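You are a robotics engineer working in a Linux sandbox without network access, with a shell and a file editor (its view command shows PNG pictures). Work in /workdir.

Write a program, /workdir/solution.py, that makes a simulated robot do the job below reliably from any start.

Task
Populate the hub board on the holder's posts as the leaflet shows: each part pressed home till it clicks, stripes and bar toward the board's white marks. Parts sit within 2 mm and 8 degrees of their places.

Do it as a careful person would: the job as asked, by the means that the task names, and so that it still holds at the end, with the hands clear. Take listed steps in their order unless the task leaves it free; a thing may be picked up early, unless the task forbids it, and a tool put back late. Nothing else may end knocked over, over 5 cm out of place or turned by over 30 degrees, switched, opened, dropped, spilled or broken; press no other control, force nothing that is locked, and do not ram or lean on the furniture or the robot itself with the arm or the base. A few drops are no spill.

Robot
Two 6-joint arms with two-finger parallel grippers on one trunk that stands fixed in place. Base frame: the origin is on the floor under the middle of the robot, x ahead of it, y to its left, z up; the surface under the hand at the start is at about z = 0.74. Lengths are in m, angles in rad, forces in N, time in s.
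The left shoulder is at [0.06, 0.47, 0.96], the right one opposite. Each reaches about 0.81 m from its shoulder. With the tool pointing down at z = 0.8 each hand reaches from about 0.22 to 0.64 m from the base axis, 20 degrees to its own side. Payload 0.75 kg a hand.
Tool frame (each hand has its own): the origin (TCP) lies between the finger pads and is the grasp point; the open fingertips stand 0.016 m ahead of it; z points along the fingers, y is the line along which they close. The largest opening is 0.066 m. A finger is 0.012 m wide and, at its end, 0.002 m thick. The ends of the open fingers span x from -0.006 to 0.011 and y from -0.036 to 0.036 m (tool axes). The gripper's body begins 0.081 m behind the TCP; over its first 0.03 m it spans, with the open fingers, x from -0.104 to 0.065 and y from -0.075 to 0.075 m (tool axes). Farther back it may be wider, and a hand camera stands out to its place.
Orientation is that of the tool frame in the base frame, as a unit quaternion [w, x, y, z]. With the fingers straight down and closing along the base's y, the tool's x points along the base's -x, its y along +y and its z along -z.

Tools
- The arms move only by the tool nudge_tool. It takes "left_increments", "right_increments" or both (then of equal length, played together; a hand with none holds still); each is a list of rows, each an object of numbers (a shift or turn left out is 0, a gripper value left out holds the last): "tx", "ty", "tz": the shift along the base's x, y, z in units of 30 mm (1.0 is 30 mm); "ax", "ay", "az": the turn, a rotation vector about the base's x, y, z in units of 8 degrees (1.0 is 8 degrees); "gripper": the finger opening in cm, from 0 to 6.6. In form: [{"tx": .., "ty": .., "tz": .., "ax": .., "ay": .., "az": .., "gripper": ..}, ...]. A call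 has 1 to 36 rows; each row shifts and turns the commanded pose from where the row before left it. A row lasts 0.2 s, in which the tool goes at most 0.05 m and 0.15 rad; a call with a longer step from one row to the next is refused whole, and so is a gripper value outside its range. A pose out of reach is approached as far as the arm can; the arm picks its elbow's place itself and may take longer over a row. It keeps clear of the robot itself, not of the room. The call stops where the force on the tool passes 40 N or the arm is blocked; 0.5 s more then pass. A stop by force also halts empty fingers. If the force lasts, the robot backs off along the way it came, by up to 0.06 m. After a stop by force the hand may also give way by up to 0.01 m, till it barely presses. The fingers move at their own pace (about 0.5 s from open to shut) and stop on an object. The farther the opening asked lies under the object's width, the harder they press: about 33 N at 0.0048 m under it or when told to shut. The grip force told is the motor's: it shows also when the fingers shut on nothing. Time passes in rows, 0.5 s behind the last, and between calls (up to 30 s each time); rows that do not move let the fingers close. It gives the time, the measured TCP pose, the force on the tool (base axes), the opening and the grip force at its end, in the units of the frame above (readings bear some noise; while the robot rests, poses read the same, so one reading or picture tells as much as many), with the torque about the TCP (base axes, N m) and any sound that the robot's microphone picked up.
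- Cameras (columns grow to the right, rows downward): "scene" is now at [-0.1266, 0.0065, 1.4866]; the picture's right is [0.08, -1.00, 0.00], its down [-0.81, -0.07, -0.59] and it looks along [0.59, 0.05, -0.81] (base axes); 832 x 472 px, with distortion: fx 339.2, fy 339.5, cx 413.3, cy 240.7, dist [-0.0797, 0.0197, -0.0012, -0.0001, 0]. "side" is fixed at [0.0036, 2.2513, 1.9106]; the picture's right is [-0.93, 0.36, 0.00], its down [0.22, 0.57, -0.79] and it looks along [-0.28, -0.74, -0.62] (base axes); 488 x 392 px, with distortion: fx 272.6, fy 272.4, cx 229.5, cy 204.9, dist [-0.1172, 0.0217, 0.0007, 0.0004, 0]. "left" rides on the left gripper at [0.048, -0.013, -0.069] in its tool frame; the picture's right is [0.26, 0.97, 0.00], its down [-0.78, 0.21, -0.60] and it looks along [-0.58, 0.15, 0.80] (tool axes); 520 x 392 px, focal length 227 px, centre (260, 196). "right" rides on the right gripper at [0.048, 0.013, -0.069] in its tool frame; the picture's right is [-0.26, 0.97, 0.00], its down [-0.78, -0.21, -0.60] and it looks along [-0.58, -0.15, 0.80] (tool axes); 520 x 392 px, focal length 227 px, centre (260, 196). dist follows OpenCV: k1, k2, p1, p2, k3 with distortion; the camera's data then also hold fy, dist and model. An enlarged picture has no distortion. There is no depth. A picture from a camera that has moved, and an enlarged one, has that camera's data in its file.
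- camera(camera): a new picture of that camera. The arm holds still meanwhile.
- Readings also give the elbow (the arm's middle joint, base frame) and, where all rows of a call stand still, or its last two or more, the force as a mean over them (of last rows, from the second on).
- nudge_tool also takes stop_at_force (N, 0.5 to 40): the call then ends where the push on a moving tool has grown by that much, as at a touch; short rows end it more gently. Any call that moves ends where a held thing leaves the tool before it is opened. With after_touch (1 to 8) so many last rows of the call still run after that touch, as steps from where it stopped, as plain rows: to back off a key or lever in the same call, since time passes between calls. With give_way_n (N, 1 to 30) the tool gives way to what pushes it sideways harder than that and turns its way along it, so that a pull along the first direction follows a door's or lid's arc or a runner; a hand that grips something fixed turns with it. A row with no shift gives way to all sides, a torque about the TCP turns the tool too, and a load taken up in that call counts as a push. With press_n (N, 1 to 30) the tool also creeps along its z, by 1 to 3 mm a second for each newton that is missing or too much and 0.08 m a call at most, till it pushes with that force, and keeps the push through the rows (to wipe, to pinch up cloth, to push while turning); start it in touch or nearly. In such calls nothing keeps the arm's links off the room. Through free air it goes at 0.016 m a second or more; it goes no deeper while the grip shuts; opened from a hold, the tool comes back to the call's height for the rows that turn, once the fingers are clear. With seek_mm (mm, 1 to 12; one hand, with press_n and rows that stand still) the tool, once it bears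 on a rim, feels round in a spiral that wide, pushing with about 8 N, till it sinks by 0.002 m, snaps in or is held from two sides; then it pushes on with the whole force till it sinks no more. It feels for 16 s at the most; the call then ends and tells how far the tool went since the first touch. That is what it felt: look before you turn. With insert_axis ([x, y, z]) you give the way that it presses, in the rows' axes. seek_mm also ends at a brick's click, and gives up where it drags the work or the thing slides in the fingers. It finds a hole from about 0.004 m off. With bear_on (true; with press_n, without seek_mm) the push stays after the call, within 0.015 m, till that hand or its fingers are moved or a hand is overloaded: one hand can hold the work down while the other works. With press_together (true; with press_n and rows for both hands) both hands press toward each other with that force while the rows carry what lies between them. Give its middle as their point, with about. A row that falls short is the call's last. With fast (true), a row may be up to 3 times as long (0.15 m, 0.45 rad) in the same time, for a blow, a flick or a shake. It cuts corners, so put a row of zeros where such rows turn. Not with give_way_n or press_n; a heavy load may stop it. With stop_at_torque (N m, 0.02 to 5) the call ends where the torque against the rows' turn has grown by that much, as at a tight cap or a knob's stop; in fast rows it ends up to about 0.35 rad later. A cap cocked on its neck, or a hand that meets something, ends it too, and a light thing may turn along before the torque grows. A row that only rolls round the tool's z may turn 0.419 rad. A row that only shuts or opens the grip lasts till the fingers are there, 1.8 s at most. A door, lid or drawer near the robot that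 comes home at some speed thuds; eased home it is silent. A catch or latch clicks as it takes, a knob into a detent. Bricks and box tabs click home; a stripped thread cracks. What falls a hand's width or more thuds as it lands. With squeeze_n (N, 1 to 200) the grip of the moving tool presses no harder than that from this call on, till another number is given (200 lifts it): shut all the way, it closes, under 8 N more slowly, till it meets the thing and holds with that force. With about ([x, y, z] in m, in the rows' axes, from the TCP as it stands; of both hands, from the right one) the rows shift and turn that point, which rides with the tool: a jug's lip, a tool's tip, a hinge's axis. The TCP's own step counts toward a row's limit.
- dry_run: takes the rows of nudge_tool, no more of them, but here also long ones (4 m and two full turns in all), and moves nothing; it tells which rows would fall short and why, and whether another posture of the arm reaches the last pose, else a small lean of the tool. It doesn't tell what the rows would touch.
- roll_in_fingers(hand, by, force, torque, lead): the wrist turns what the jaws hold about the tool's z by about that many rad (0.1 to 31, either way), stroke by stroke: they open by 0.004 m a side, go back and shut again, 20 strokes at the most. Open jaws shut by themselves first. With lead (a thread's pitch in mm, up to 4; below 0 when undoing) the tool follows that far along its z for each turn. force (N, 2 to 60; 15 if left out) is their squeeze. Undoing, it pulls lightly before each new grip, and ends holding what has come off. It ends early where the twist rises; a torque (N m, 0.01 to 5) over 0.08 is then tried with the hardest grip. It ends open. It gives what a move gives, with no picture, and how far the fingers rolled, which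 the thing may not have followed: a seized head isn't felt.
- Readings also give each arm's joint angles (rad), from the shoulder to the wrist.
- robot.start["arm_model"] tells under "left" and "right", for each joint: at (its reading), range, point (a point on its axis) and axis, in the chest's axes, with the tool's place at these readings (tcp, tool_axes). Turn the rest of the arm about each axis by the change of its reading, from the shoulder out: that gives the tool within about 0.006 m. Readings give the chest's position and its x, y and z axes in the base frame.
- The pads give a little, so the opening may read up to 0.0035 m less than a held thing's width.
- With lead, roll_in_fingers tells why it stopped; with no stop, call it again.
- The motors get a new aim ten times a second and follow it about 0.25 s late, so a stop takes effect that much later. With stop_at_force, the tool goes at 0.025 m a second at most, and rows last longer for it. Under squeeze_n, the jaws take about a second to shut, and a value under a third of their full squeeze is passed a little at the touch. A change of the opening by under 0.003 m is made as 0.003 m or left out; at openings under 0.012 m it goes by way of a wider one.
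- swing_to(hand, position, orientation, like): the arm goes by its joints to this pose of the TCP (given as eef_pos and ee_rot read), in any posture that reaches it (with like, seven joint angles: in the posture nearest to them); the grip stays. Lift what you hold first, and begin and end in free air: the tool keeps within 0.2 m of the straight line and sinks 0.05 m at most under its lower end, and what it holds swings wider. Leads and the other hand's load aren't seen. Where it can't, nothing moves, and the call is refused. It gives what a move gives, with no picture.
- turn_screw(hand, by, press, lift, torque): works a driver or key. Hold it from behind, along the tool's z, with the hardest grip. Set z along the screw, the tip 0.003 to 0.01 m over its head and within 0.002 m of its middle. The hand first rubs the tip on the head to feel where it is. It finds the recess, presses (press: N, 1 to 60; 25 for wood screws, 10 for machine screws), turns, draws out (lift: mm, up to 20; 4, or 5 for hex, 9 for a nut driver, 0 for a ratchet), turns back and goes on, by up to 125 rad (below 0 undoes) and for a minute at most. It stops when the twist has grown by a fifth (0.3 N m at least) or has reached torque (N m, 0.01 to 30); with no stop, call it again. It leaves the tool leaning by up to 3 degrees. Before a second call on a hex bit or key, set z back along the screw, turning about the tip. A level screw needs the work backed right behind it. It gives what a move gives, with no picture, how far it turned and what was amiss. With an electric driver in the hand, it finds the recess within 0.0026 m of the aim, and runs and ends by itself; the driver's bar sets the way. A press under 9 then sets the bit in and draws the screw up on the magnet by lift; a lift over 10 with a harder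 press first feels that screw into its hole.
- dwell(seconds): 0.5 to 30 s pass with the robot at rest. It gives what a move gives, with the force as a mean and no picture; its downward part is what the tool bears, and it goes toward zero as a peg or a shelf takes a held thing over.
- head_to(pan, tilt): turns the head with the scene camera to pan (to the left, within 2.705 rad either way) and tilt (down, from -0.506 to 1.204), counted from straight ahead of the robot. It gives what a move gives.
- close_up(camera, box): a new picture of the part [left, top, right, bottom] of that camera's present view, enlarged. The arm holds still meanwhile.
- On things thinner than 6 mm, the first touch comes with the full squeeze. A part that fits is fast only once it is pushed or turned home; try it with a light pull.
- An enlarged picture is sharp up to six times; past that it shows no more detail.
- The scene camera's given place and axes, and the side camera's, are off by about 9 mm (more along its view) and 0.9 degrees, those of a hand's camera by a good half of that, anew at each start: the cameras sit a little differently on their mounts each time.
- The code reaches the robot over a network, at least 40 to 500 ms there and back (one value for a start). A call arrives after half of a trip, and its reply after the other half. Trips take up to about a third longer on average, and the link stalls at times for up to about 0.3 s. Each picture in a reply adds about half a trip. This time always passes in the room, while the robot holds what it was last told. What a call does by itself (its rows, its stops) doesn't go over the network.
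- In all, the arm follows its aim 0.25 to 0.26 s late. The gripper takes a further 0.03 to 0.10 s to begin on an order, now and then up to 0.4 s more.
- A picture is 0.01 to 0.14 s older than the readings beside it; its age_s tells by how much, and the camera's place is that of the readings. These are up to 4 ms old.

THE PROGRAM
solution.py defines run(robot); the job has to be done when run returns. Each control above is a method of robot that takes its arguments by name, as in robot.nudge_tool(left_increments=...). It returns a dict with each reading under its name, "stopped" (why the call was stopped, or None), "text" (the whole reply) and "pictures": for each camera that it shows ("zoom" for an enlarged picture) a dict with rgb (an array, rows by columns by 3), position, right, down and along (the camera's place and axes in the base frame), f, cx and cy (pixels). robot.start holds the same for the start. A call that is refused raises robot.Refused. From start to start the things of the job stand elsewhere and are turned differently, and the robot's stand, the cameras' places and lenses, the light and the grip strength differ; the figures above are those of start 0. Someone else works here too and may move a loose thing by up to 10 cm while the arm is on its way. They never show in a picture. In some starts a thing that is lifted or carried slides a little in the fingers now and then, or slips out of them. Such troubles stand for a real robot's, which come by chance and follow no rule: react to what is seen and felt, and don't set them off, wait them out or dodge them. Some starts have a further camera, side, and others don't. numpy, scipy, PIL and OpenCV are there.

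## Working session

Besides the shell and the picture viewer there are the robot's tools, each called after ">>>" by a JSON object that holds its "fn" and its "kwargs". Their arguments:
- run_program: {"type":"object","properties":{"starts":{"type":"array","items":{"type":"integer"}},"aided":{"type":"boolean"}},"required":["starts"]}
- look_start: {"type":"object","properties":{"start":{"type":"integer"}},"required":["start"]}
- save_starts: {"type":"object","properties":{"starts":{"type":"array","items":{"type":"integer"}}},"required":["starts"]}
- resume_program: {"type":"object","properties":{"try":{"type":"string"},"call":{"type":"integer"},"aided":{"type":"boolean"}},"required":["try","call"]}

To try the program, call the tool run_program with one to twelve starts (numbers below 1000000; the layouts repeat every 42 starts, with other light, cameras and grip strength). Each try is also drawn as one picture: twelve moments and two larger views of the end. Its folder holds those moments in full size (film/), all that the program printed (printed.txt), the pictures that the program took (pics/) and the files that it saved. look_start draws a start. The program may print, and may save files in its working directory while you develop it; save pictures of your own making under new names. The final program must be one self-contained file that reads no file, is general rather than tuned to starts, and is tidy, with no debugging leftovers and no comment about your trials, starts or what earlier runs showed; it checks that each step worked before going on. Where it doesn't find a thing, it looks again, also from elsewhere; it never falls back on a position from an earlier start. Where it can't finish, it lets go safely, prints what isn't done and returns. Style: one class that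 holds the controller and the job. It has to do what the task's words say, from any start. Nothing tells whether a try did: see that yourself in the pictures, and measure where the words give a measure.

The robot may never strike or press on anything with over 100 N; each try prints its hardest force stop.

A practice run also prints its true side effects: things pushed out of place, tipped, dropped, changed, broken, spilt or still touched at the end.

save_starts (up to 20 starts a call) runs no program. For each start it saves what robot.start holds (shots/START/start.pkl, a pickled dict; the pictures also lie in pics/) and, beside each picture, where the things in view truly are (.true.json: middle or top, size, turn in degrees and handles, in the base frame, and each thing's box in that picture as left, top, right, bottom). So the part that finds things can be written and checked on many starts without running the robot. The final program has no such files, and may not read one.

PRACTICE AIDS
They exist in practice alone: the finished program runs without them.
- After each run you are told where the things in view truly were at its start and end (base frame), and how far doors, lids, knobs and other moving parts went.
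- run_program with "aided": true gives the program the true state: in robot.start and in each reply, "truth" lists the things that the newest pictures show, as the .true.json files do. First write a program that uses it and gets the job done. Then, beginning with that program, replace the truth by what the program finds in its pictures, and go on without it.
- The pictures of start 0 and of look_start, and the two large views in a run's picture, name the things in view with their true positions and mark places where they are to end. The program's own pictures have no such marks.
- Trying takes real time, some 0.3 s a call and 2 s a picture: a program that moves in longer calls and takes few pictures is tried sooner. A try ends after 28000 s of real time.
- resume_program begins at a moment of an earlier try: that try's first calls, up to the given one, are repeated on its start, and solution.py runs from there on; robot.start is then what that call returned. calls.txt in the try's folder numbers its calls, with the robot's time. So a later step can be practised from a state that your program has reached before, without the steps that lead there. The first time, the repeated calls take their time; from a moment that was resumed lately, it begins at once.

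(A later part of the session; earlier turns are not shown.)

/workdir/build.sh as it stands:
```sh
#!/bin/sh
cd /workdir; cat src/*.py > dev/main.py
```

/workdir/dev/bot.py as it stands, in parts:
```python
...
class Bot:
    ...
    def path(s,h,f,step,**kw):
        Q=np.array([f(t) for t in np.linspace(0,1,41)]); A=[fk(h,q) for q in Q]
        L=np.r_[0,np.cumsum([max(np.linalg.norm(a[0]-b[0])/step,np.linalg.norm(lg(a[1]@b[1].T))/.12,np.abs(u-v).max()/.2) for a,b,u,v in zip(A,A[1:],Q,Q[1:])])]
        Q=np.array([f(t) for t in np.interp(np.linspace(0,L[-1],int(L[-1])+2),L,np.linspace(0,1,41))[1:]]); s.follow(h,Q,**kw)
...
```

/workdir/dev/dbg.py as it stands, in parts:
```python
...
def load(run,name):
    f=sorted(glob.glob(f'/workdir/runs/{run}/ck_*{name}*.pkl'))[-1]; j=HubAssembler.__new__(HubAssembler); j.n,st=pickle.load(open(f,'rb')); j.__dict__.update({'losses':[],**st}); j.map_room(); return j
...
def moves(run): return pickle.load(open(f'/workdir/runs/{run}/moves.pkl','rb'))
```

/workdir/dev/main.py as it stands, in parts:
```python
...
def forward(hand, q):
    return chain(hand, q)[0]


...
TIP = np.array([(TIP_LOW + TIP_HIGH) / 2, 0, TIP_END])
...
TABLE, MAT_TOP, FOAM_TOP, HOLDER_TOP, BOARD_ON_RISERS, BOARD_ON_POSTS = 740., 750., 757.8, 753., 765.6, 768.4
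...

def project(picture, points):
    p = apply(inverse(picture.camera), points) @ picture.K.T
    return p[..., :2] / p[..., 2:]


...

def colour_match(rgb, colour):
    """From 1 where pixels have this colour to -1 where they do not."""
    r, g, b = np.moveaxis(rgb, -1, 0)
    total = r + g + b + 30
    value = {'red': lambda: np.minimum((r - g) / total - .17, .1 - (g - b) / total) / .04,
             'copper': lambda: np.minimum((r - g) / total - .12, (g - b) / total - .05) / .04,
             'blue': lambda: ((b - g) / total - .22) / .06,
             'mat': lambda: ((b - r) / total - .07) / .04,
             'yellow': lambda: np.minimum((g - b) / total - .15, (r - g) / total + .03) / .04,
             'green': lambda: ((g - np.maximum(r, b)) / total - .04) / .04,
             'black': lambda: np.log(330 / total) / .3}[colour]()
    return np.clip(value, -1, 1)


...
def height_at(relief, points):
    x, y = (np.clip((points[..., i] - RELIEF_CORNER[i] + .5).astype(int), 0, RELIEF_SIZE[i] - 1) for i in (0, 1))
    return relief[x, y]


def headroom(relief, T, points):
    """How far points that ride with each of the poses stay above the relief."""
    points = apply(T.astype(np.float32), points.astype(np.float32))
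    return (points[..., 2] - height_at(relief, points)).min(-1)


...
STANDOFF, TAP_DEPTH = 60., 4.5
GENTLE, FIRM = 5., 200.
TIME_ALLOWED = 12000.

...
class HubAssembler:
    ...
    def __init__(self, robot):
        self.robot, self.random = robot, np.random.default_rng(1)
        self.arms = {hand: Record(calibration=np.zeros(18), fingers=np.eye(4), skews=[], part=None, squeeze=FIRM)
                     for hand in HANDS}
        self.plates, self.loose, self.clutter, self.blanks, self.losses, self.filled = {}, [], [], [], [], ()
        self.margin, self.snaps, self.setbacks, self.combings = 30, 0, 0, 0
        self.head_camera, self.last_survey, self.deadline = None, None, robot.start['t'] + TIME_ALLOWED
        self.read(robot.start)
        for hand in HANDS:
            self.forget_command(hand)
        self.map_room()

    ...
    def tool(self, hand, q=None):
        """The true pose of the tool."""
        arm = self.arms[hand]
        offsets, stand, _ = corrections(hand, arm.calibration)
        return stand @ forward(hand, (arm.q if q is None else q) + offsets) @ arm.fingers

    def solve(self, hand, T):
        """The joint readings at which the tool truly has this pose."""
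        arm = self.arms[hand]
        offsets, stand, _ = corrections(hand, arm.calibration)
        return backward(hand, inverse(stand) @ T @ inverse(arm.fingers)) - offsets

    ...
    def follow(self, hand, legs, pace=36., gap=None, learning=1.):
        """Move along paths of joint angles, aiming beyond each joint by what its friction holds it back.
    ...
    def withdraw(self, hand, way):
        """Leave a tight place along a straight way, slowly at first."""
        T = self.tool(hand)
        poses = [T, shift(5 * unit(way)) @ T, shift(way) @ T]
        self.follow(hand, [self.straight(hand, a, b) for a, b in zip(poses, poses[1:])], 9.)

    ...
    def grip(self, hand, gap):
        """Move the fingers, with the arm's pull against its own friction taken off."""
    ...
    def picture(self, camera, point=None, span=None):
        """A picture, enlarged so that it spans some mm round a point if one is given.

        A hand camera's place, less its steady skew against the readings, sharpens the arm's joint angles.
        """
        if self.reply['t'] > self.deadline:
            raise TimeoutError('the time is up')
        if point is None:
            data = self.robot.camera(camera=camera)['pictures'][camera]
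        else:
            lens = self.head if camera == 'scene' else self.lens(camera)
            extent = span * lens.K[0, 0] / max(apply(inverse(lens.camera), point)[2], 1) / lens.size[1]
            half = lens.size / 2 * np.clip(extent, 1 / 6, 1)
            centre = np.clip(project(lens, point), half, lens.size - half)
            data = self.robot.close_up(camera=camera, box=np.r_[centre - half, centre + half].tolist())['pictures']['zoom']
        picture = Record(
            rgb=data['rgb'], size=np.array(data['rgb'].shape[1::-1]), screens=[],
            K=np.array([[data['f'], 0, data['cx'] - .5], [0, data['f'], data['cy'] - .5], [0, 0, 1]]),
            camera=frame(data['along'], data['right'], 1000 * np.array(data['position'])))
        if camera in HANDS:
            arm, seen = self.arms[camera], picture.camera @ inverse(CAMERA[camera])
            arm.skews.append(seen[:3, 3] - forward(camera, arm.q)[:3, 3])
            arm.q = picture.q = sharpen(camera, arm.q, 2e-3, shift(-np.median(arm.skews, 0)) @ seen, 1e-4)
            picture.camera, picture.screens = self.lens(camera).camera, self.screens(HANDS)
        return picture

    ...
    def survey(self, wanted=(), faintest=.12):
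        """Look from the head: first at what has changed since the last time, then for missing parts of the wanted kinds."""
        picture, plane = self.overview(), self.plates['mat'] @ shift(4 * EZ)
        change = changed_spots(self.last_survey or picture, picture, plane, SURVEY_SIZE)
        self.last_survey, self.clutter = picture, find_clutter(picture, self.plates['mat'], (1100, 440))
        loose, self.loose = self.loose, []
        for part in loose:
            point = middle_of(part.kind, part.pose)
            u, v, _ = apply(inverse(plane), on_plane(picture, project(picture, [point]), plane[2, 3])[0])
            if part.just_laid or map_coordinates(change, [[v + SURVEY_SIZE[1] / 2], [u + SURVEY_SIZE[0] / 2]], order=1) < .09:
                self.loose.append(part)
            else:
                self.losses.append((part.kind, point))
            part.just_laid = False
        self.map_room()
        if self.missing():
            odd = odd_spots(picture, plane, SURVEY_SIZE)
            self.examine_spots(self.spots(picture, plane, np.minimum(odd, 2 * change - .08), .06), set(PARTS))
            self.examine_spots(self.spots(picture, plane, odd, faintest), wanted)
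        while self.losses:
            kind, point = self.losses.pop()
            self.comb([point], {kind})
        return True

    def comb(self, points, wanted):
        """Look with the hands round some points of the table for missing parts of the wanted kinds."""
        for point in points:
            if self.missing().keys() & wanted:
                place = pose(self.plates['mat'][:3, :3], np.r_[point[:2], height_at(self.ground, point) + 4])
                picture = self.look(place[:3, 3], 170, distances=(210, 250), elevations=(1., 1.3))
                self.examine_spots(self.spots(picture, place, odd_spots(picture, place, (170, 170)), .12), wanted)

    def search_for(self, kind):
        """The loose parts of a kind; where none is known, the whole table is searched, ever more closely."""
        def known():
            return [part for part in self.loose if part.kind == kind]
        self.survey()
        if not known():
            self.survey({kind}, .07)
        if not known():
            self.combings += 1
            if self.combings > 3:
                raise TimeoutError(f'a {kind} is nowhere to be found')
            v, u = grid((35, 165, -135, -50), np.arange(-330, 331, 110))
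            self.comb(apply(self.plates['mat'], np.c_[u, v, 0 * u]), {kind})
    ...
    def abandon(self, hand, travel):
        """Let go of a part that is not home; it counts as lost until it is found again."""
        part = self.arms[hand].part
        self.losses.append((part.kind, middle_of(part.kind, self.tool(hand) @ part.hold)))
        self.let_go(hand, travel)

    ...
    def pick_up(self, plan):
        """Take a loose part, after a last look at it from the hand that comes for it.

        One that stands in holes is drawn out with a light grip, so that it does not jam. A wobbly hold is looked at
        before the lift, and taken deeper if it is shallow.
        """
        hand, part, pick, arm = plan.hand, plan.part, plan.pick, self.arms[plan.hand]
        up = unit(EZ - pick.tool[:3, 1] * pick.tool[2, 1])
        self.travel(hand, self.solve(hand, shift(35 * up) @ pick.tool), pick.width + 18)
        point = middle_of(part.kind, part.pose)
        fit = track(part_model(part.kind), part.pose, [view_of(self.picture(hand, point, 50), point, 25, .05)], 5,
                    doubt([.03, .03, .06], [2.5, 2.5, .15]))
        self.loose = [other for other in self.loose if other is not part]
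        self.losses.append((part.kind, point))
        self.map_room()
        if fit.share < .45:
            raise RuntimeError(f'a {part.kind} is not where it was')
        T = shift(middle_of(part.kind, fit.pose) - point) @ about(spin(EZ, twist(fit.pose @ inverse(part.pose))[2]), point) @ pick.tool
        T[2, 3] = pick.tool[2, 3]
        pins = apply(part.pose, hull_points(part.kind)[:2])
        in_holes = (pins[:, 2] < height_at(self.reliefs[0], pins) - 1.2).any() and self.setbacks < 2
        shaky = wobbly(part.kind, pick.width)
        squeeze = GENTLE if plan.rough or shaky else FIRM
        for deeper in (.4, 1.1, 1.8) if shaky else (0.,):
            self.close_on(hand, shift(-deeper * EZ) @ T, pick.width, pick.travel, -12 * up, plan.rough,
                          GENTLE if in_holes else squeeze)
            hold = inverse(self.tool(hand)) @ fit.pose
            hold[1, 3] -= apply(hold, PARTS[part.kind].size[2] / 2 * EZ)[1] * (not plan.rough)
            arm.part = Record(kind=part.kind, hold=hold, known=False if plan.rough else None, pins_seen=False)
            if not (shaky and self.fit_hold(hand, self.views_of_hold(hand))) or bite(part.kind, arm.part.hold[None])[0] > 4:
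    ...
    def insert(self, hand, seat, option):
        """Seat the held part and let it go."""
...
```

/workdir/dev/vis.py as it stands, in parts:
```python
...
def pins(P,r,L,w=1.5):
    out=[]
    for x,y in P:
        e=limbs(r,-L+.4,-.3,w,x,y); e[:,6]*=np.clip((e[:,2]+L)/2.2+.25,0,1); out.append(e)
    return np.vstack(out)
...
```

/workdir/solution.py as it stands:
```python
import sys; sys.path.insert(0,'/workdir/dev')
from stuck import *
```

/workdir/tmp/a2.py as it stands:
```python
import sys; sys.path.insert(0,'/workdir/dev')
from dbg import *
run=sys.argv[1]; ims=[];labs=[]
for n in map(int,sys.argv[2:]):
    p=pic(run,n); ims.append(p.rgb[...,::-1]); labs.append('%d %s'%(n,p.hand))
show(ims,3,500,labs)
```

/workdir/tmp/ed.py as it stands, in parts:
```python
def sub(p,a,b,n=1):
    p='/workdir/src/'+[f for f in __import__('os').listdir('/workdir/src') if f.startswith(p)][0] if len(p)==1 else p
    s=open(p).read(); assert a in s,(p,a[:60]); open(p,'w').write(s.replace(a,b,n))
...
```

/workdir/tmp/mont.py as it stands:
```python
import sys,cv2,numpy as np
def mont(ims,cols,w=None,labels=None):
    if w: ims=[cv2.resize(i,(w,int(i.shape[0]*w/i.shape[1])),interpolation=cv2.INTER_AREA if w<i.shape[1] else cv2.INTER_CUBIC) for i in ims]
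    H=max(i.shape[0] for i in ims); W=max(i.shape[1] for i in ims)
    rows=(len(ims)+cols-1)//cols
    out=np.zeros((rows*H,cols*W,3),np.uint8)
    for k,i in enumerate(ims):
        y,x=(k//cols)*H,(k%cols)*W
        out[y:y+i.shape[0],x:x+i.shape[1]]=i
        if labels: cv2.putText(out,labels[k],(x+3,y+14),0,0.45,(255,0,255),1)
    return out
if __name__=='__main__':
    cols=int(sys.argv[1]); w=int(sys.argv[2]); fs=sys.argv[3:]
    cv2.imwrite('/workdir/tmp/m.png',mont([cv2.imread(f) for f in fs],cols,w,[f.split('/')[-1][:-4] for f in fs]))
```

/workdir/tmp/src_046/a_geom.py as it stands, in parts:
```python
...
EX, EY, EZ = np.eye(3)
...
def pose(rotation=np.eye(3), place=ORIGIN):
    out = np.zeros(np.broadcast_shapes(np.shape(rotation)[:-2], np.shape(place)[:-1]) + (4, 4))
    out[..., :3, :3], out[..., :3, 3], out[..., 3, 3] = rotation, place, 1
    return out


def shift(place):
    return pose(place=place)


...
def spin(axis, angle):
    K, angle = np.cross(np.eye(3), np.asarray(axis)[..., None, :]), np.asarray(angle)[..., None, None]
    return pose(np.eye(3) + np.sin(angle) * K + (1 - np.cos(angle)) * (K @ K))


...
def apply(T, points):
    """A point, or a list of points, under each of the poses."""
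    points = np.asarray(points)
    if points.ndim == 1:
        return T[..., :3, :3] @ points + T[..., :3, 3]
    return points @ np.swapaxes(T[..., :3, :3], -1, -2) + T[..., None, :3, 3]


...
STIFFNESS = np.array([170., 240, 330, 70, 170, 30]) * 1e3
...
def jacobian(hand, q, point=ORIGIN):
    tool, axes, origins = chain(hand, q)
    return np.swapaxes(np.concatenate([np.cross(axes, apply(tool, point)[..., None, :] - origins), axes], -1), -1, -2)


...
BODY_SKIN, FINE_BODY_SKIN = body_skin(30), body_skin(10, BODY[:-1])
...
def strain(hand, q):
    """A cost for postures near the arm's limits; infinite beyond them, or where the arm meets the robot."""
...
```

```bash
cd /workdir && cp -r src tmp/src_048 && cat tmp/ed.py && cat > tmp/e49.py <<'EOF'
import sys; sys.path.insert(0,'tmp')
from ed import *
sub('c','''def colour_match(rgb, colour):''','''def white_balance(rgb):
    """A matrix that takes a camera's colour cast off; the darker things in its picture are about grey."""
    colours = cv2.blur(rgb.astype(np.float32), (5, 5)).reshape(-1, 3) + 1
    level = colours.mean(1, keepdims=True)
    low, high = np.quantile(level, (.05, .2))
    return np.diag(DARK_HUE / np.median((colours / level)[(level[:, 0] >= low) & (level[:, 0] <= high)], 0))


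def colour_match(rgb, colour):''')
sub('c','''
def project(picture, points):''','''
DARK_HUE = np.array([1.02, 1.005, .975])


def project(picture, points):''')
sub('e','''        self.margin, self.snaps,''','''        self.balance = {camera: white_balance(data['rgb']) for camera, data in robot.start['pictures'].items()}
        self.margin, self.snaps,''')
sub('e','''            rgb=data['rgb'], size=np.array(data['rgb'].shape[1::-1]), screens=[],''','''            rgb=cv2.transform(data['rgb'], self.balance[camera]), size=np.array(data['rgb'].shape[1::-1]), screens=[],''')
sub('e','''GENTLE, FIRM = 5., 200.
''','''GENTLE, FIRM, LIGHT_PULL = 5., 200., 11.
''')
sub('g','''        One that stands in holes is drawn out with a light grip, so that it does not jam. A wobbly hold is looked at
        before the lift, and taken deeper if it is shallow.
''','''        One that stands in the board's holes is drawn out with a light grip, so that it does not jam. A wobbly hold is
        looked at before the lift, and taken deeper if it is shallow.
''')
sub('g','''        in_holes = (pins[:, 2] < height_at(self.reliefs[0], pins) - 1.2).any() and self.setbacks < 2
''','''        in_foam = part.pose[2, 2] > .6 and (np.abs(height_at(self.ground, pins) - FOAM_TOP) < 1).any()
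        in_holes = (pins[:, 2] < height_at(self.reliefs[0], pins) - 1.2).any() and not in_foam and self.setbacks < 2
''')
sub('g','''        self.losses.pop()
        self.withdraw(hand, 38 * EZ)
        if in_holes:
            arm.squeeze = squeeze
            self.grip(hand, 0)
''','''        self.losses.pop()
        if in_foam:
            self.work_loose(hand)
        self.withdraw(hand, (24 if in_foam else 38) * EZ)
        if in_holes:
            arm.squeeze = squeeze
            self.grip(hand, 0)

    def work_loose(self, hand):
        """Draw the held part out of the foam by a pull too light to lift the mat, with ever wider twists while it sticks."""
        arm, start = self.arms[hand], self.tool(hand)
        foot = arm.part.hold[:3, 3]
        for swing in (0, 0, .1, .2, .3, .3, .4, .4, .5, .5, .5):
            twists = spin(EZ, swing * np.sin(np.linspace(0, 2 * np.pi, 17)))
            tools = pose((twists @ start)[:, :3, :3], apply(self.tool(hand), foot)) @ shift(-foot)
            q = self.solve(hand, tools)
            clear = (strain(hand, q) < np.inf) & (headroom(self.reliefs[3], tools, BODY_SKIN) > 0) & (np.abs(q - q[0]).max(1) < 1)
            pull = LIGHT_PULL * jacobian(hand, arm.q + arm.calibration[:6], foot)[2] / STIFFNESS
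            self.follow(hand, [[arm.q, q[0] + pull]] + [q[clear] + pull] * bool(swing and clear.sum() > 3), 6., learning=0)
            if apply(self.tool(hand), foot)[2] > apply(start, foot)[2] + 13:
                return
        self.abandon(hand, 6)
        raise RuntimeError('a part does not come out of the foam')
''')
EOF
python3 tmp/e49.py && ./build.sh && sed -n 1,295p src/a_geom.py | grep -n "def \|^[A-Z_, ]* = " && sed -n '/^def eased/,/^def /p;/^def pose/,/^def /p;/^def strain/,/^def /p' src/a_geom.py
```

```text
def sub(p,a,b,n=1):
    p='/workdir/src/'+[f for f in __import__('os').listdir('/workdir/src') if f.startswith(p)][0] if len(p)==1 else p
    s=open(p).read(); assert a in s,(p,a[:60]); open(p,'w').write(s.replace(a,b,n))
def between(p,a,b,new):
    p='/workdir/src/'+[f for f in __import__('os').listdir('/workdir/src') if f.startswith(p)][0] if len(p)==1 else p
    s=open(p).read(); i=s.index(a); k=s.index(b,i) if b else len(s); open(p,'w').write(s[:i]+new+s[k:])
28:EX, EY, EZ = np.eye(3)
29:ORIGIN = np.zeros(3)
32:def norm(v):
36:def unit(v):
40:def pose(rotation=np.eye(3), place=ORIGIN):
46:def shift(place):
50:def turn(vector):
55:def spin(axis, angle):
60:def twist(T):
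65:def inverse(T):
66:    R = np.swapaxes(T[..., :3, :3], -1, -2)
70:def apply(T, points):
78:def about(rotation, point):
82:def frame(z, x, place=ORIGIN):
89:def heading(T):
93:def direction(azimuth, elevation=0.):
98:def grid(*axes):
105:HANDS = ('left', 'right')
106:OTHER = {'left': 'right', 'right': 'left'}
107:SIDE = {'left': 1, 'right': -1}
108:SHOULDER = {h: np.array([60., 470. * SIDE[h], 960.]) for h in HANDS}
109:SENSE = {'left': np.array([-1., 1, 1, -1, 1, -1]), 'right': np.ones(6)}
110:UPPER_ARM, FOREARM, WRIST_TO_TCP, ELBOW_OFFSET = 305.8, 300., 199.7, .1961
111:JOINT_LOW = np.array([-3., -1.75, .5, -2.95, .2, -2.95])
112:JOINT_HIGH = np.array([3., 1.19, 2.9, 2.95, 2.05, 2.95])
113:SLACK = np.array([2.5, 14.7, 6.3, 2.9, 2.9, 3.]) * 1e-3     # how far friction holds a joint behind its aim
114:PLATFORM = (216., 868.)                                     # its front and its top, with the robot's margin
115:STIFFNESS = np.array([170., 240, 330, 70, 170, 30]) * 1e3
116:SAG_LOAD = np.array([0, 11., 4, 5, 5, 0])                   # the weight at the hand that each joint gives way to
117:CAMERA = {h: frame([-.5772, .1532 * s, .8021], [.2566 * s, .9665, 0], [47.8, -12.9 * s, -69.2])
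119:FOCAL, PICTURE = 227.4, np.array([520., 392.])
122:def chain(hand, q):
137:def forward(hand, q):
141:def jacobian(hand, q, point=ORIGIN):
146:def commanded(hand, aims):
151:def backward(hand, T):
158:    M = inverse(spin(EZ, pan) @ spin(EY, dip + fore)) @ T
164:def sharpen(hand, q, q_doubt, T, turn_doubt):
168:    A = jacobian(hand, q) * weight[:, None]
172:def eased(hand, path, pace):
174:    T = forward(hand, path)
183:def corrections(hand, x):
190:def camera_pose(hand, q, x):
195:CALIBRATION_SPREAD = np.r_[[.015] * 3, [.06] * 3, [.008] * 3, [6.] * 3, [.008] * 3, [7.] * 3]
199:TIP_LOW, TIP_HIGH, TIP_END, TIP_THICK = -1.4, 8.6, 16.1, 1.75
200:FLARE_LOW, FLARE_HIGH, FLARE_INNER, FLARE_OUTER = .41, .21, .105, .40
201:TIP = np.array([(TIP_LOW + TIP_HIGH) / 2, 0, TIP_END])
202:BODY = ((-27, 29, -75, 75, -101, -71), (-104, -56, -22, 22, -138, -91), (-113, -27, -22, 22, -126, -91),
204:BALLS = np.array([(4, 0, 8, 14), (2, 0, -15, 26), (0, 0, -48, 42), (50, 0, -80, 26), (-85, 0, -113, 38),
209:def finger_point(side, gap, across, outward, back):
217:def finger_solids(gap, travel=0.):
229:def box_solid(bounds):
234:BODY_SOLIDS = [box_solid(bounds) for bounds in BODY]
237:def placed(T, solids):
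241:def distance_to(solids, points):
247:def finger_skin(gap, travel):
256:def body_skin(step, boxes=BODY):
264:BODY_SKIN, FINE_BODY_SKIN = body_skin(30), body_skin(10, BODY[:-1])
265:OUTLINE = np.vstack([body_skin(999), finger_point(*grid((-1, 1), [66], (0, 1), [1], [0])), [TIP + 22 * EZ]])
268:def arm_balls(hand, q, first=0):
275:def gap_between(a, b):
280:def over_platform(hand, q):
286:def strain(hand, q):
def pose(rotation=np.eye(3), place=ORIGIN):
    out = np.zeros(np.broadcast_shapes(np.shape(rotation)[:-2], np.shape(place)[:-1]) + (4, 4))
    out[..., :3, :3], out[..., :3, 3], out[..., 3, 3] = rotation, place, 1
    return out


def shift(place):
def eased(hand, path, pace):
    """Steps of at most pace mm along a path of joint angles, starting and ending gently."""
    T = forward(hand, path)
    rows = np.max([norm(np.diff(T[:, :3, 3], axis=0)) / pace, norm(twist(T[1:] @ inverse(T[:-1]))) / .12,
                   np.abs(np.diff(path, axis=0)).max(1) / .22], 0)
    rows = np.r_[0, np.cumsum(rows + 1e-9)]
    count = int(rows[-1] + 2 * min(rows[-1], 1)) + 1
    speed = np.minimum(np.minimum(np.arange(count), np.arange(count)[::-1]) * .4 + .25, 1)
    return np.stack([np.interp(np.cumsum(speed) / speed.sum() * rows[-1], rows, joint) for joint in path.T], -1)


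def corrections(hand, x):
def strain(hand, q):
    """A cost for postures near the arm's limits; infinite beyond them, or where the arm meets the robot."""
    fold = -85 * np.sin(q[:, 4]) * np.cos(q[:, 5]) - 87 * np.cos(q[:, 4])
    room = np.minimum(q - JOINT_LOW, JOINT_HIGH - q)
    cost = (np.maximum(1 - room / [.1, .1, .65, .2, .3, .2], 0) ** 2 * [1, 1, 8, 1, 1, 1]).sum(1)
    cost[(room < 0).any(1) | (fold > 95)] = np.inf
    live = np.flatnonzero(cost < np.inf)
    above = over_platform(hand, q[live])
    cost[live] += np.where(above > 3, 3 * np.maximum(1 - above / 25, 0) ** 2, np.inf)
    return cost
```

```bash
cd /workdir && ls runs | grep 047; cat tmp/L.sh tmp/x1.py; tmp/L.sh 047_start183 600 700 260
```

```text
047_start170
047_start174
047_start180
047_start182
047_start183
047_start187
047_start190
047_start191
047_start194
047_start197
047_start198
047_start203
#!/bin/sh
awk -v a=$2 -v b=$3 '$1>=a && $1<=b' /workdir/runs/$1/log.txt | grep -v "CK real" | sed 's/\[ */[/g; s/  */ /g' | cut -c1-${4:-200}
import sys; sys.path.insert(0,'/workdir/dev')
from dbg import *
run=sys.argv[1]
for m in moves(run):
    if int(sys.argv[2])<=m['n']<=int(sys.argv[3]): print(m['n'],round(m['t'],1),m['h'],apply(m['tool'],TIP).round(1),m['tool'][:3,2].round(2),m['tool'][:3,1].round(2),'F',m['F'].round(0),'gap %.1f'%m['gap'],m['q'].round(2))
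600 t1626 hold r fuse True views 2 share 0.64 len 99 d [-0.45 -0.11 0.49] rot [-0.02 -0.02 0.01] mid [7.23 -0.08 13.27] gap 7.3 bite [12.33 0.12]
600 t1626 last fit 0.64
602 t1631 settle l 1.3 -0.6,0.0,-0.4
605 t1638 settle l 0.9 0.1,1.0,-1.7 -0.1,-0.8,1.1 -0.2,0.1,0.6
606 t1639 closed gap 3.2 for 4.0 err [0.03 -0.75 -0.1 ] [0.01 0. -0. ]
609 t1644 hold l fuse True views 1 share 0.56 len 36 d [0.65 -0.08 -0.37] rot [0.02 -0.01 0.01] mid [7.95 -0.09 18.7 ] gap 3.2 bite [14.8 0.57]
609 t1644 INSERT left ('fuse', -42, -23) cost 1.3 tilt 19 q3 1.45 travel 9.0
615 t1657 hold l fuse True views 2 share 0.62 len 73 d [-0.3 -0.05 0.53] rot [-0.01 0.01 -0.01] mid [7.65 -0.14 19.23] gap 3.2 bite [12.23 0.16]
615 t1657 board d [0.25 -0.34 -0.51] [0.78 0.32 0.86] share 0.74 | tips [0.07 0.27 5.94] rot [0.01 0.01 0.01]
616 t1661 settle l 1.1 -0.5,0.2,-0.0
617 t1663 feel -0.1,0.5,-3.3/-0/5N
621 t1667 hold l fuse True views 2 share 0.57 len 78 d [-0.02 -0.04 -0.07] rot [0.01 0. -0. ] mid [7.63 -0.18 19.16] gap 3.2 bite [12.85 0.14]
621 t1667 board d [-0.62 0.15 0.07] [0.54 0.04 0.41] share 0.7 | tips [-0.37 0.04 -2.75] rot [-0.01 0.01 0. ]
628 t1677 TEXT heard: snap
629 t1678 press way 2.6 -0.6,0.2,-0.6/5N -0.8,0.1,-0.8/9N -0.6,-0.2,-0.9/12N -0.6,-0.3,-1.1/16N -0.5,-0.4,-1.2/18N -0.8,-0.0,-1.6/20N -0.5,-0.0,-2.3/22N -0.7,0.0,-1.5/-2N
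631 t1682 inserted True 6
631 t1682 STAGE ('small_cap', 42, -4) {}
631 t1682 SURVEY ()
639 t1711 examine [478. -90. 754.] coil [475.2 -88.2 756. ] [-0.98 0.2 -0. ] beside 0.02 coil:80/0.81 coil:80/0.81 large_cap:18/0.30
639 t1711 surveyed 12 -> 12 {}
639 t1711 PICK right small_cap [302. -202. 744.] cost 8.8 own 3.2 tilt 0 hz -0.00 w 7.8 9.0 bite [7.84 0. ]
641 t1731 last fit 0.76
644 t1737 settle r 1.3 -0.8,-1.4,-1.4 -0.0,-1.0,-0.5
647 t1745 settle r 0.9 -0.7,-0.9,-0.0 0.4,1.4,-0.1 -0.2,0.1,-0.1
648 t1747 closed gap 6.5 for 7.8 err [-0.33 -0.13 0.11] [-0. -0. 0.]
650 t1749 hold r small_cap True views 1 share 0.60 len 80 d [-0.34 -0.01 -0.96] rot [-0.03 -0.02 0. ] mid [-1.74 -0.02 12.66] gap 6.5 bite [12.14 0. ]
650 t1749 HANDOVER from right cost 3.4 offer 2.8 at [369. 35. 802.] w 7.8
657 t1766 hold r small_cap True views 2 share 0.65 len 147 d [-0.46 -0.12 0.69] rot [-0.27 -0.01 -0. ] mid [-2.2 -0.14 13.35] gap 6.5 bite [8.1 0. ]
657 t1766 last fit 0.65
659 t1770 settle l 1.3 -0.2,0.0,-0.6
661 t1774 settle l 0.9 0.7,0.3,-0.3 -0.6,-0.2,-0.3
662 t1776 closed gap 6.3 for 7.8 err [0.45 -0.49 0.05] [0.01 0. 0.01]
665 t1781 hold l small_cap True views 1 share 0.57 len 61 d [4.08 0.05 1.6 ] rot [0.02 0.41 -0.01] mid [1.64 0.01 20.61] gap 6.3 bite [7.13 0. ]
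665 t1781 INSERT left ('small_cap', 42, -4) cost 10.8 tilt 7 q3 0.50 travel 9.0
667 t1792 TEXT stopped in row 21 (left hand): the force on the tool passed its limit at 40 N (the readings are from after the stop); the commanded pose is now the measured one
667 t1792 TROUBLE the left arm fell short: stopped in row 21 (left hand): the force on the tool passed its limit at 40 N (the readings are from after the stop); the commanded pose is now the measured one
669 t1793 hold l small_cap True views 1 share 0.76 len 52 d [-0.44 -0.08 -0.51] rot [-0.01 -0.08 0.01] mid [1.2 -0.07 20.1 ] gap 6.3 bite [8.49 0. ]
672 t1800 hold l small_cap False views 2 share 0.30 len 152 d [0. 0. 0.] rot [0. 0. 0.] mid [1.2 -0.07 20.1 ] gap 6.3 bite [8.49 0. ]
675 t1804 hold l small_cap False views 2 share 0.29 len 150 d [0. 0. 0.] rot [0. 0. 0.] mid [1.2 -0.07 20.1 ] gap 6.3 bite [8.49 0. ]
675 t1804 PUT left
680 t1828 settle l 1.5 -2.5,0.8,7.0 0.7,0.1,1.4 2.3,-0.4,2.9 0.5,-0.6,1.2
687 t1841 examine [355. 77. 758.] small_cap [359.9 71.7 753.7] [0.98 0.18 -0. ] beside 0.04 small_cap:51/0.68 small_cap:49/0.66
687 t1841 SURVEY ()
690 t1854 surveyed 12 -> 12 {}
690 t1854 PICK left small_cap [397. 217. 761.] cost 9.2 own 3.2 tilt 0 hz -0.00 w 7.8 9.0 bite [7.84 0. ]
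692 t1869 last fit 0.76
695 t1875 settle l 1.3 -1.2,-0.1,-0.8 0.5,-0.4,0.4
697 t1880 settle l 0.9 -0.1,-0.6,0.6 0.0,-0.4,0.1
698 t1881 closed gap 6.5 for 7.8 err [-0.09 -0.81 -0.02] [0. -0. 0.]
700 t1884 hold l small_cap True views 1 share 0.63 len 51 d [0. -0.31 -0.4 ] rot [0.13 0.01 0.01] mid [-1.64 -0.31 13.3 ] gap 6.5 bite [10.75 0. ]
```

```bash
cd /workdir && python3 tmp/x1.py 047_start183 660 680; cat > tmp/c1.py <<'EOF'
import sys; sys.path.insert(0,'/workdir/dev')
from dbg import *
run='047_start183'
for m in moves(run):
    if m['n']==667:
        print(m['q0'].round(2),m['q'].round(2))
        for i,a in enumerate(m['aims']):
            T=forward(m['h'],a); print(i,a.round(2),apply(T,TIP).round(),T[:3,2].round(2))
EOF
python3 tmp/c1.py; grep -n "^66[5-9]" runs/047_start183/calls.txt | cut -c1-300; python3 tmp/a2.py 047_start183 669 671 672
```

```text
660 1772.1 left [367.3  47.2 804.6] [ 0.21 -0.79 -0.58] [-0.92 -0.36  0.15] F [-4.  5.  5.] gap 15.2 [0.78 0.55 2.06 2.19 0.48 0.68]
661 1774.5 left [366.   46.7 804.7] [ 0.22 -0.79 -0.58] [-0.92 -0.36  0.14] F [-4.  6.  4.] gap 15.2 [0.79 0.55 2.07 2.22 0.47 0.65]
662 1776.1 left [367.2  46.8 805.2] [ 0.22 -0.79 -0.58] [-0.92 -0.36  0.14] F [ 1. -2. -2.] gap 6.3 [0.79 0.54 2.07 2.22 0.47 0.64]
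663 1777.7 right [364.5  47.2 792.7] [-0.35  0.83 -0.43] [-0.93 -0.33  0.13] F [-1. -1. -0.] gap 13.5 [ 0.73  0.97  1.29  1.4   1.03 -2.04]
664 1780.7 right [386.7  -2.4 816.9] [-0.35  0.83 -0.44] [-0.94 -0.33  0.13] F [10.  8. -8.] gap 13.5 [ 0.63  0.87  1.4   1.34  1.1  -2.06]
666 1786.8 right [ 270.  -372.1  946.7] [-0.02  0.01 -1.  ] [0.04 1.   0.01] F [6. 2. 0.] gap 13.5 [ 0.43 -0.34  2.25 -0.    1.22  0.43]
667 1791.8 left [464.4  -3.  847.5] [-0.01 -0.15 -0.99] [-0.96  0.28 -0.03] F [ 2. -2. -4.] gap 6.3 [0.83 1.12 0.37 0.09 1.49 2.09]
668 1793.4 left [467.2  -6.3 870.7] [ 0.01 -0.18 -0.98] [-0.96  0.28 -0.06] F [-7.  9.  0.] gap 6.3 [0.83 1.12 0.3  0.09 1.52 2.09]
670 1800.5 right [444.6 -39.1 871.7] [ 0.25  0.92 -0.29] [ 0.25 -0.35 -0.9 ] F [-6. -5.  4.] gap 65.8 [0.62 0.62 1.87 2.16 0.81 1.74]
673 1804.0 right [444.2 -40.2 872.7] [ 0.24  0.93 -0.28] [ 0.25 -0.34 -0.91] F [ 7.  5. -7.] gap 65.8 [0.61 0.62 1.87 2.14 0.83 1.76]
676 1818.4 left [358.8  70.7 809.9] [-0.27 -0.18 -0.95] [-0.94  0.26  0.22] F [ 2. -2.  3.] gap 6.3 [0.8  0.7  1.35 0.33 1.13 1.94]
677 1821.6 left [353.2  75.9 776.9] [-0.3  -0.14 -0.94] [-0.93  0.27  0.26] F [-3.  3.  3.] gap 6.3 [0.8  0.77 1.35 0.32 1.11 1.93]
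678 1823.7 left [356.3  75.3 771.3] [-0.29 -0.15 -0.94] [-0.93  0.27  0.25] F [-3.  5.  2.] gap 6.3 [0.8  0.77 1.36 0.33 1.08 1.92]
679 1826.1 left [358.   74.8 772.8] [-0.3  -0.15 -0.94] [-0.93  0.27  0.25] F [0. 0. 2.] gap 6.3 [0.8  0.78 1.34 0.33 1.09 1.92]
680 1828.5 left [356.2  74.5 771.1] [-0.29 -0.15 -0.94] [-0.93  0.26  0.25] F [ 1. -1.  3.] gap 6.3 [0.8  0.77 1.36 0.33 1.08 1.92]
[0.79 0.54 2.07 2.23 0.48 0.64] [0.83 1.12 0.37 0.09 1.49 2.09]
0 [0.79 0.51 2.08 2.2  0.46 0.67] [362.  52. 807.] [ 0.23 -0.75 -0.62]
1 [0.79 0.46 2.08 2.14 0.44 0.75] [363.  52. 824.] [ 0.24 -0.75 -0.62]
2 [0.79 0.44 2.08 2.11 0.43 0.78] [363.  52. 831.] [ 0.24 -0.75 -0.62]
3 [0.79 0.48 2.04 2.08 0.45 0.8 ] [364.  42. 825.] [ 0.22 -0.76 -0.61]
4 [0.8  0.51 1.96 1.99 0.5  0.86] [367.  21. 834.] [ 0.17 -0.8  -0.57]
5 [0.8  0.56 1.85 1.84 0.57 0.95] [368.  -9. 848.] [ 0.09 -0.84 -0.53]
6 [0.8  0.62 1.72 1.69 0.65 1.05] [365. -34. 858.] [ 0.   -0.87 -0.5 ]
7 [0.81 0.67 1.59 1.53 0.73 1.15] [361. -54. 864.] [-0.1  -0.86 -0.49]
8 [0.81 0.73 1.45 1.37 0.82 1.26] [357. -68. 866.] [-0.19 -0.84 -0.51]
9 [0.81 0.78 1.31 1.19 0.9  1.37] [355. -75. 862.] [-0.26 -0.79 -0.56]
10 [0.82 0.84 1.17 1.02 0.99 1.48] [357. -76. 854.] [-0.31 -0.71 -0.63]
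11 [0.82 0.9  1.04 0.86 1.08 1.59] [364. -73. 844.] [-0.33 -0.63 -0.71]
12 [0.83 0.95 0.91 0.7  1.16 1.69] [376. -65. 833.] [-0.31 -0.54 -0.78]
13 [0.83 1.   0.79 0.56 1.23 1.79] [391. -56. 825.] [-0.27 -0.45 -0.85]
14 [0.83 1.05 0.68 0.42 1.3  1.87] [408. -45. 818.] [-0.21 -0.36 -0.91]
15 [0.84 1.09 0.57 0.3  1.37 1.96] [427. -32. 814.] [-0.13 -0.28 -0.95]
16 [0.84 1.13 0.48 0.18 1.43 2.03] [445. -20. 814.] [-0.06 -0.2  -0.98]
17 [0.84 1.15 0.42 0.1  1.46 2.08] [457. -11. 814.] [-0.01 -0.15 -0.99]
18 [0.84 1.16 0.39 0.08 1.48 2.1 ] [461.  -8. 815.] [ 0.01 -0.13 -0.99]
19 [0.84 1.15 0.44 0.08 1.44 2.09] [462.  -8. 810.] [ 0.02 -0.13 -0.99]
20 [0.84 1.16 0.46 0.08 1.42 2.09] [460.  -6. 794.] [ 0.01 -0.13 -0.99]
665:665 1781.0 s close_up
666:666 1786.8 s nudge_tool
667:667 1791.8 s nudge_tool
668:668 1793.4 s nudge_tool
669:669 1793.6 s close_up
```

```bash
cd /workdir && cat > tmp/c2.py <<'EOF'
import sys; sys.path.insert(0,'dev')
from dbg import *
B={}
for i in range(44):
    try: s=pickle.load(open('shots/%d/start.pkl'%i,'rb'))
    except Exception as e: continue
    for c,d in s['pictures'].items(): B.setdefault(c,[]).append(np.diag(white_balance(d['rgb'])))
    if i==41:
        print(d['rgb'].dtype,{c:np.diag(white_balance(d['rgb'])) for c,d in s['pictures'].items()})
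        cv2.imwrite('tmp/m.png',np.vstack([np.hstack([cv2.resize(x,(520,330))[...,::-1] for x in (d['rgb'],cv2.transform(d['rgb'],white_balance(d['rgb'])))]) for c,d in s['pictures'].items() if c!='side']))
for c,v in B.items(): v=np.array(v); print(c,len(v),v.mean(0),v.std(0),v.min(0),v.max(0))
EOF
python3 tmp/c2.py
```

```text
uint8 {'scene': array([0.88, 1.02, 1.15]), 'right': array([0.98, 0.99, 1.03]), 'left': array([0.96, 0.99, 1.05]), 'side': array([1.02, 0.98, 1.01])}
scene 44 [1.   1.01 0.99] [0.04 0.01 0.04] [0.88 0.98 0.91] [1.1  1.03 1.15]
right 44 [0.98 1.   1.02] [0.04 0.01 0.04] [0.9  0.98 0.95] [1.04 1.02 1.14]
left 44 [0.99 1.   1.02] [0.04 0.01 0.04] [0.92 0.97 0.93] [1.07 1.02 1.09]
side 44 [1.01 1.   1.  ] [0.04 0.01 0.04] [0.91 0.98 0.89] [1.14 1.01 1.11]
```

View /workdir/tmp/m.png

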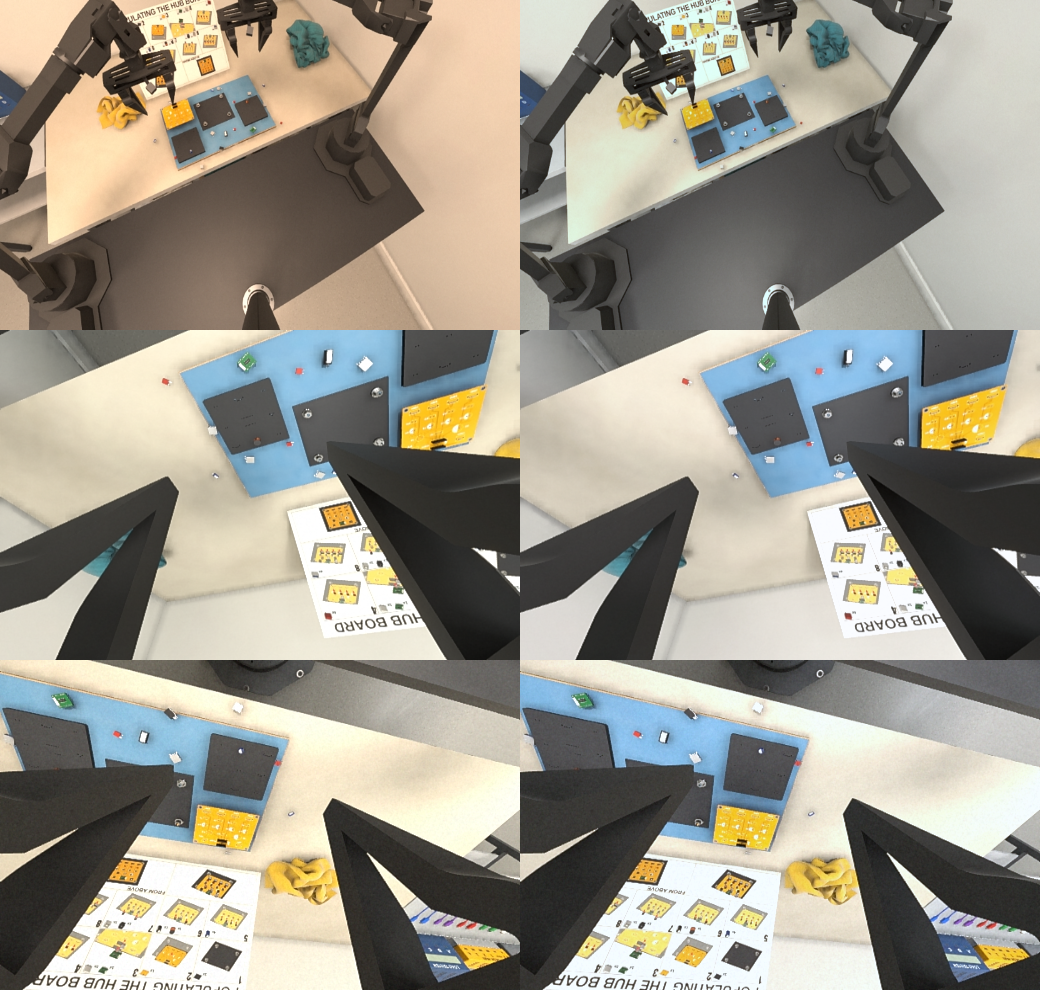

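```bash
cd /workdir && cat dev/driver.py && cp dev/driver.py solution.py && df -h . | tail -1 && du -sh runs
```

```text
import sys; sys.path.insert(0,'/workdir/dev')
from wrap import *
def run(robot): Dev(robot).explore()
/dev/vda        252G   33G   49G  41% /
30G	runs
```

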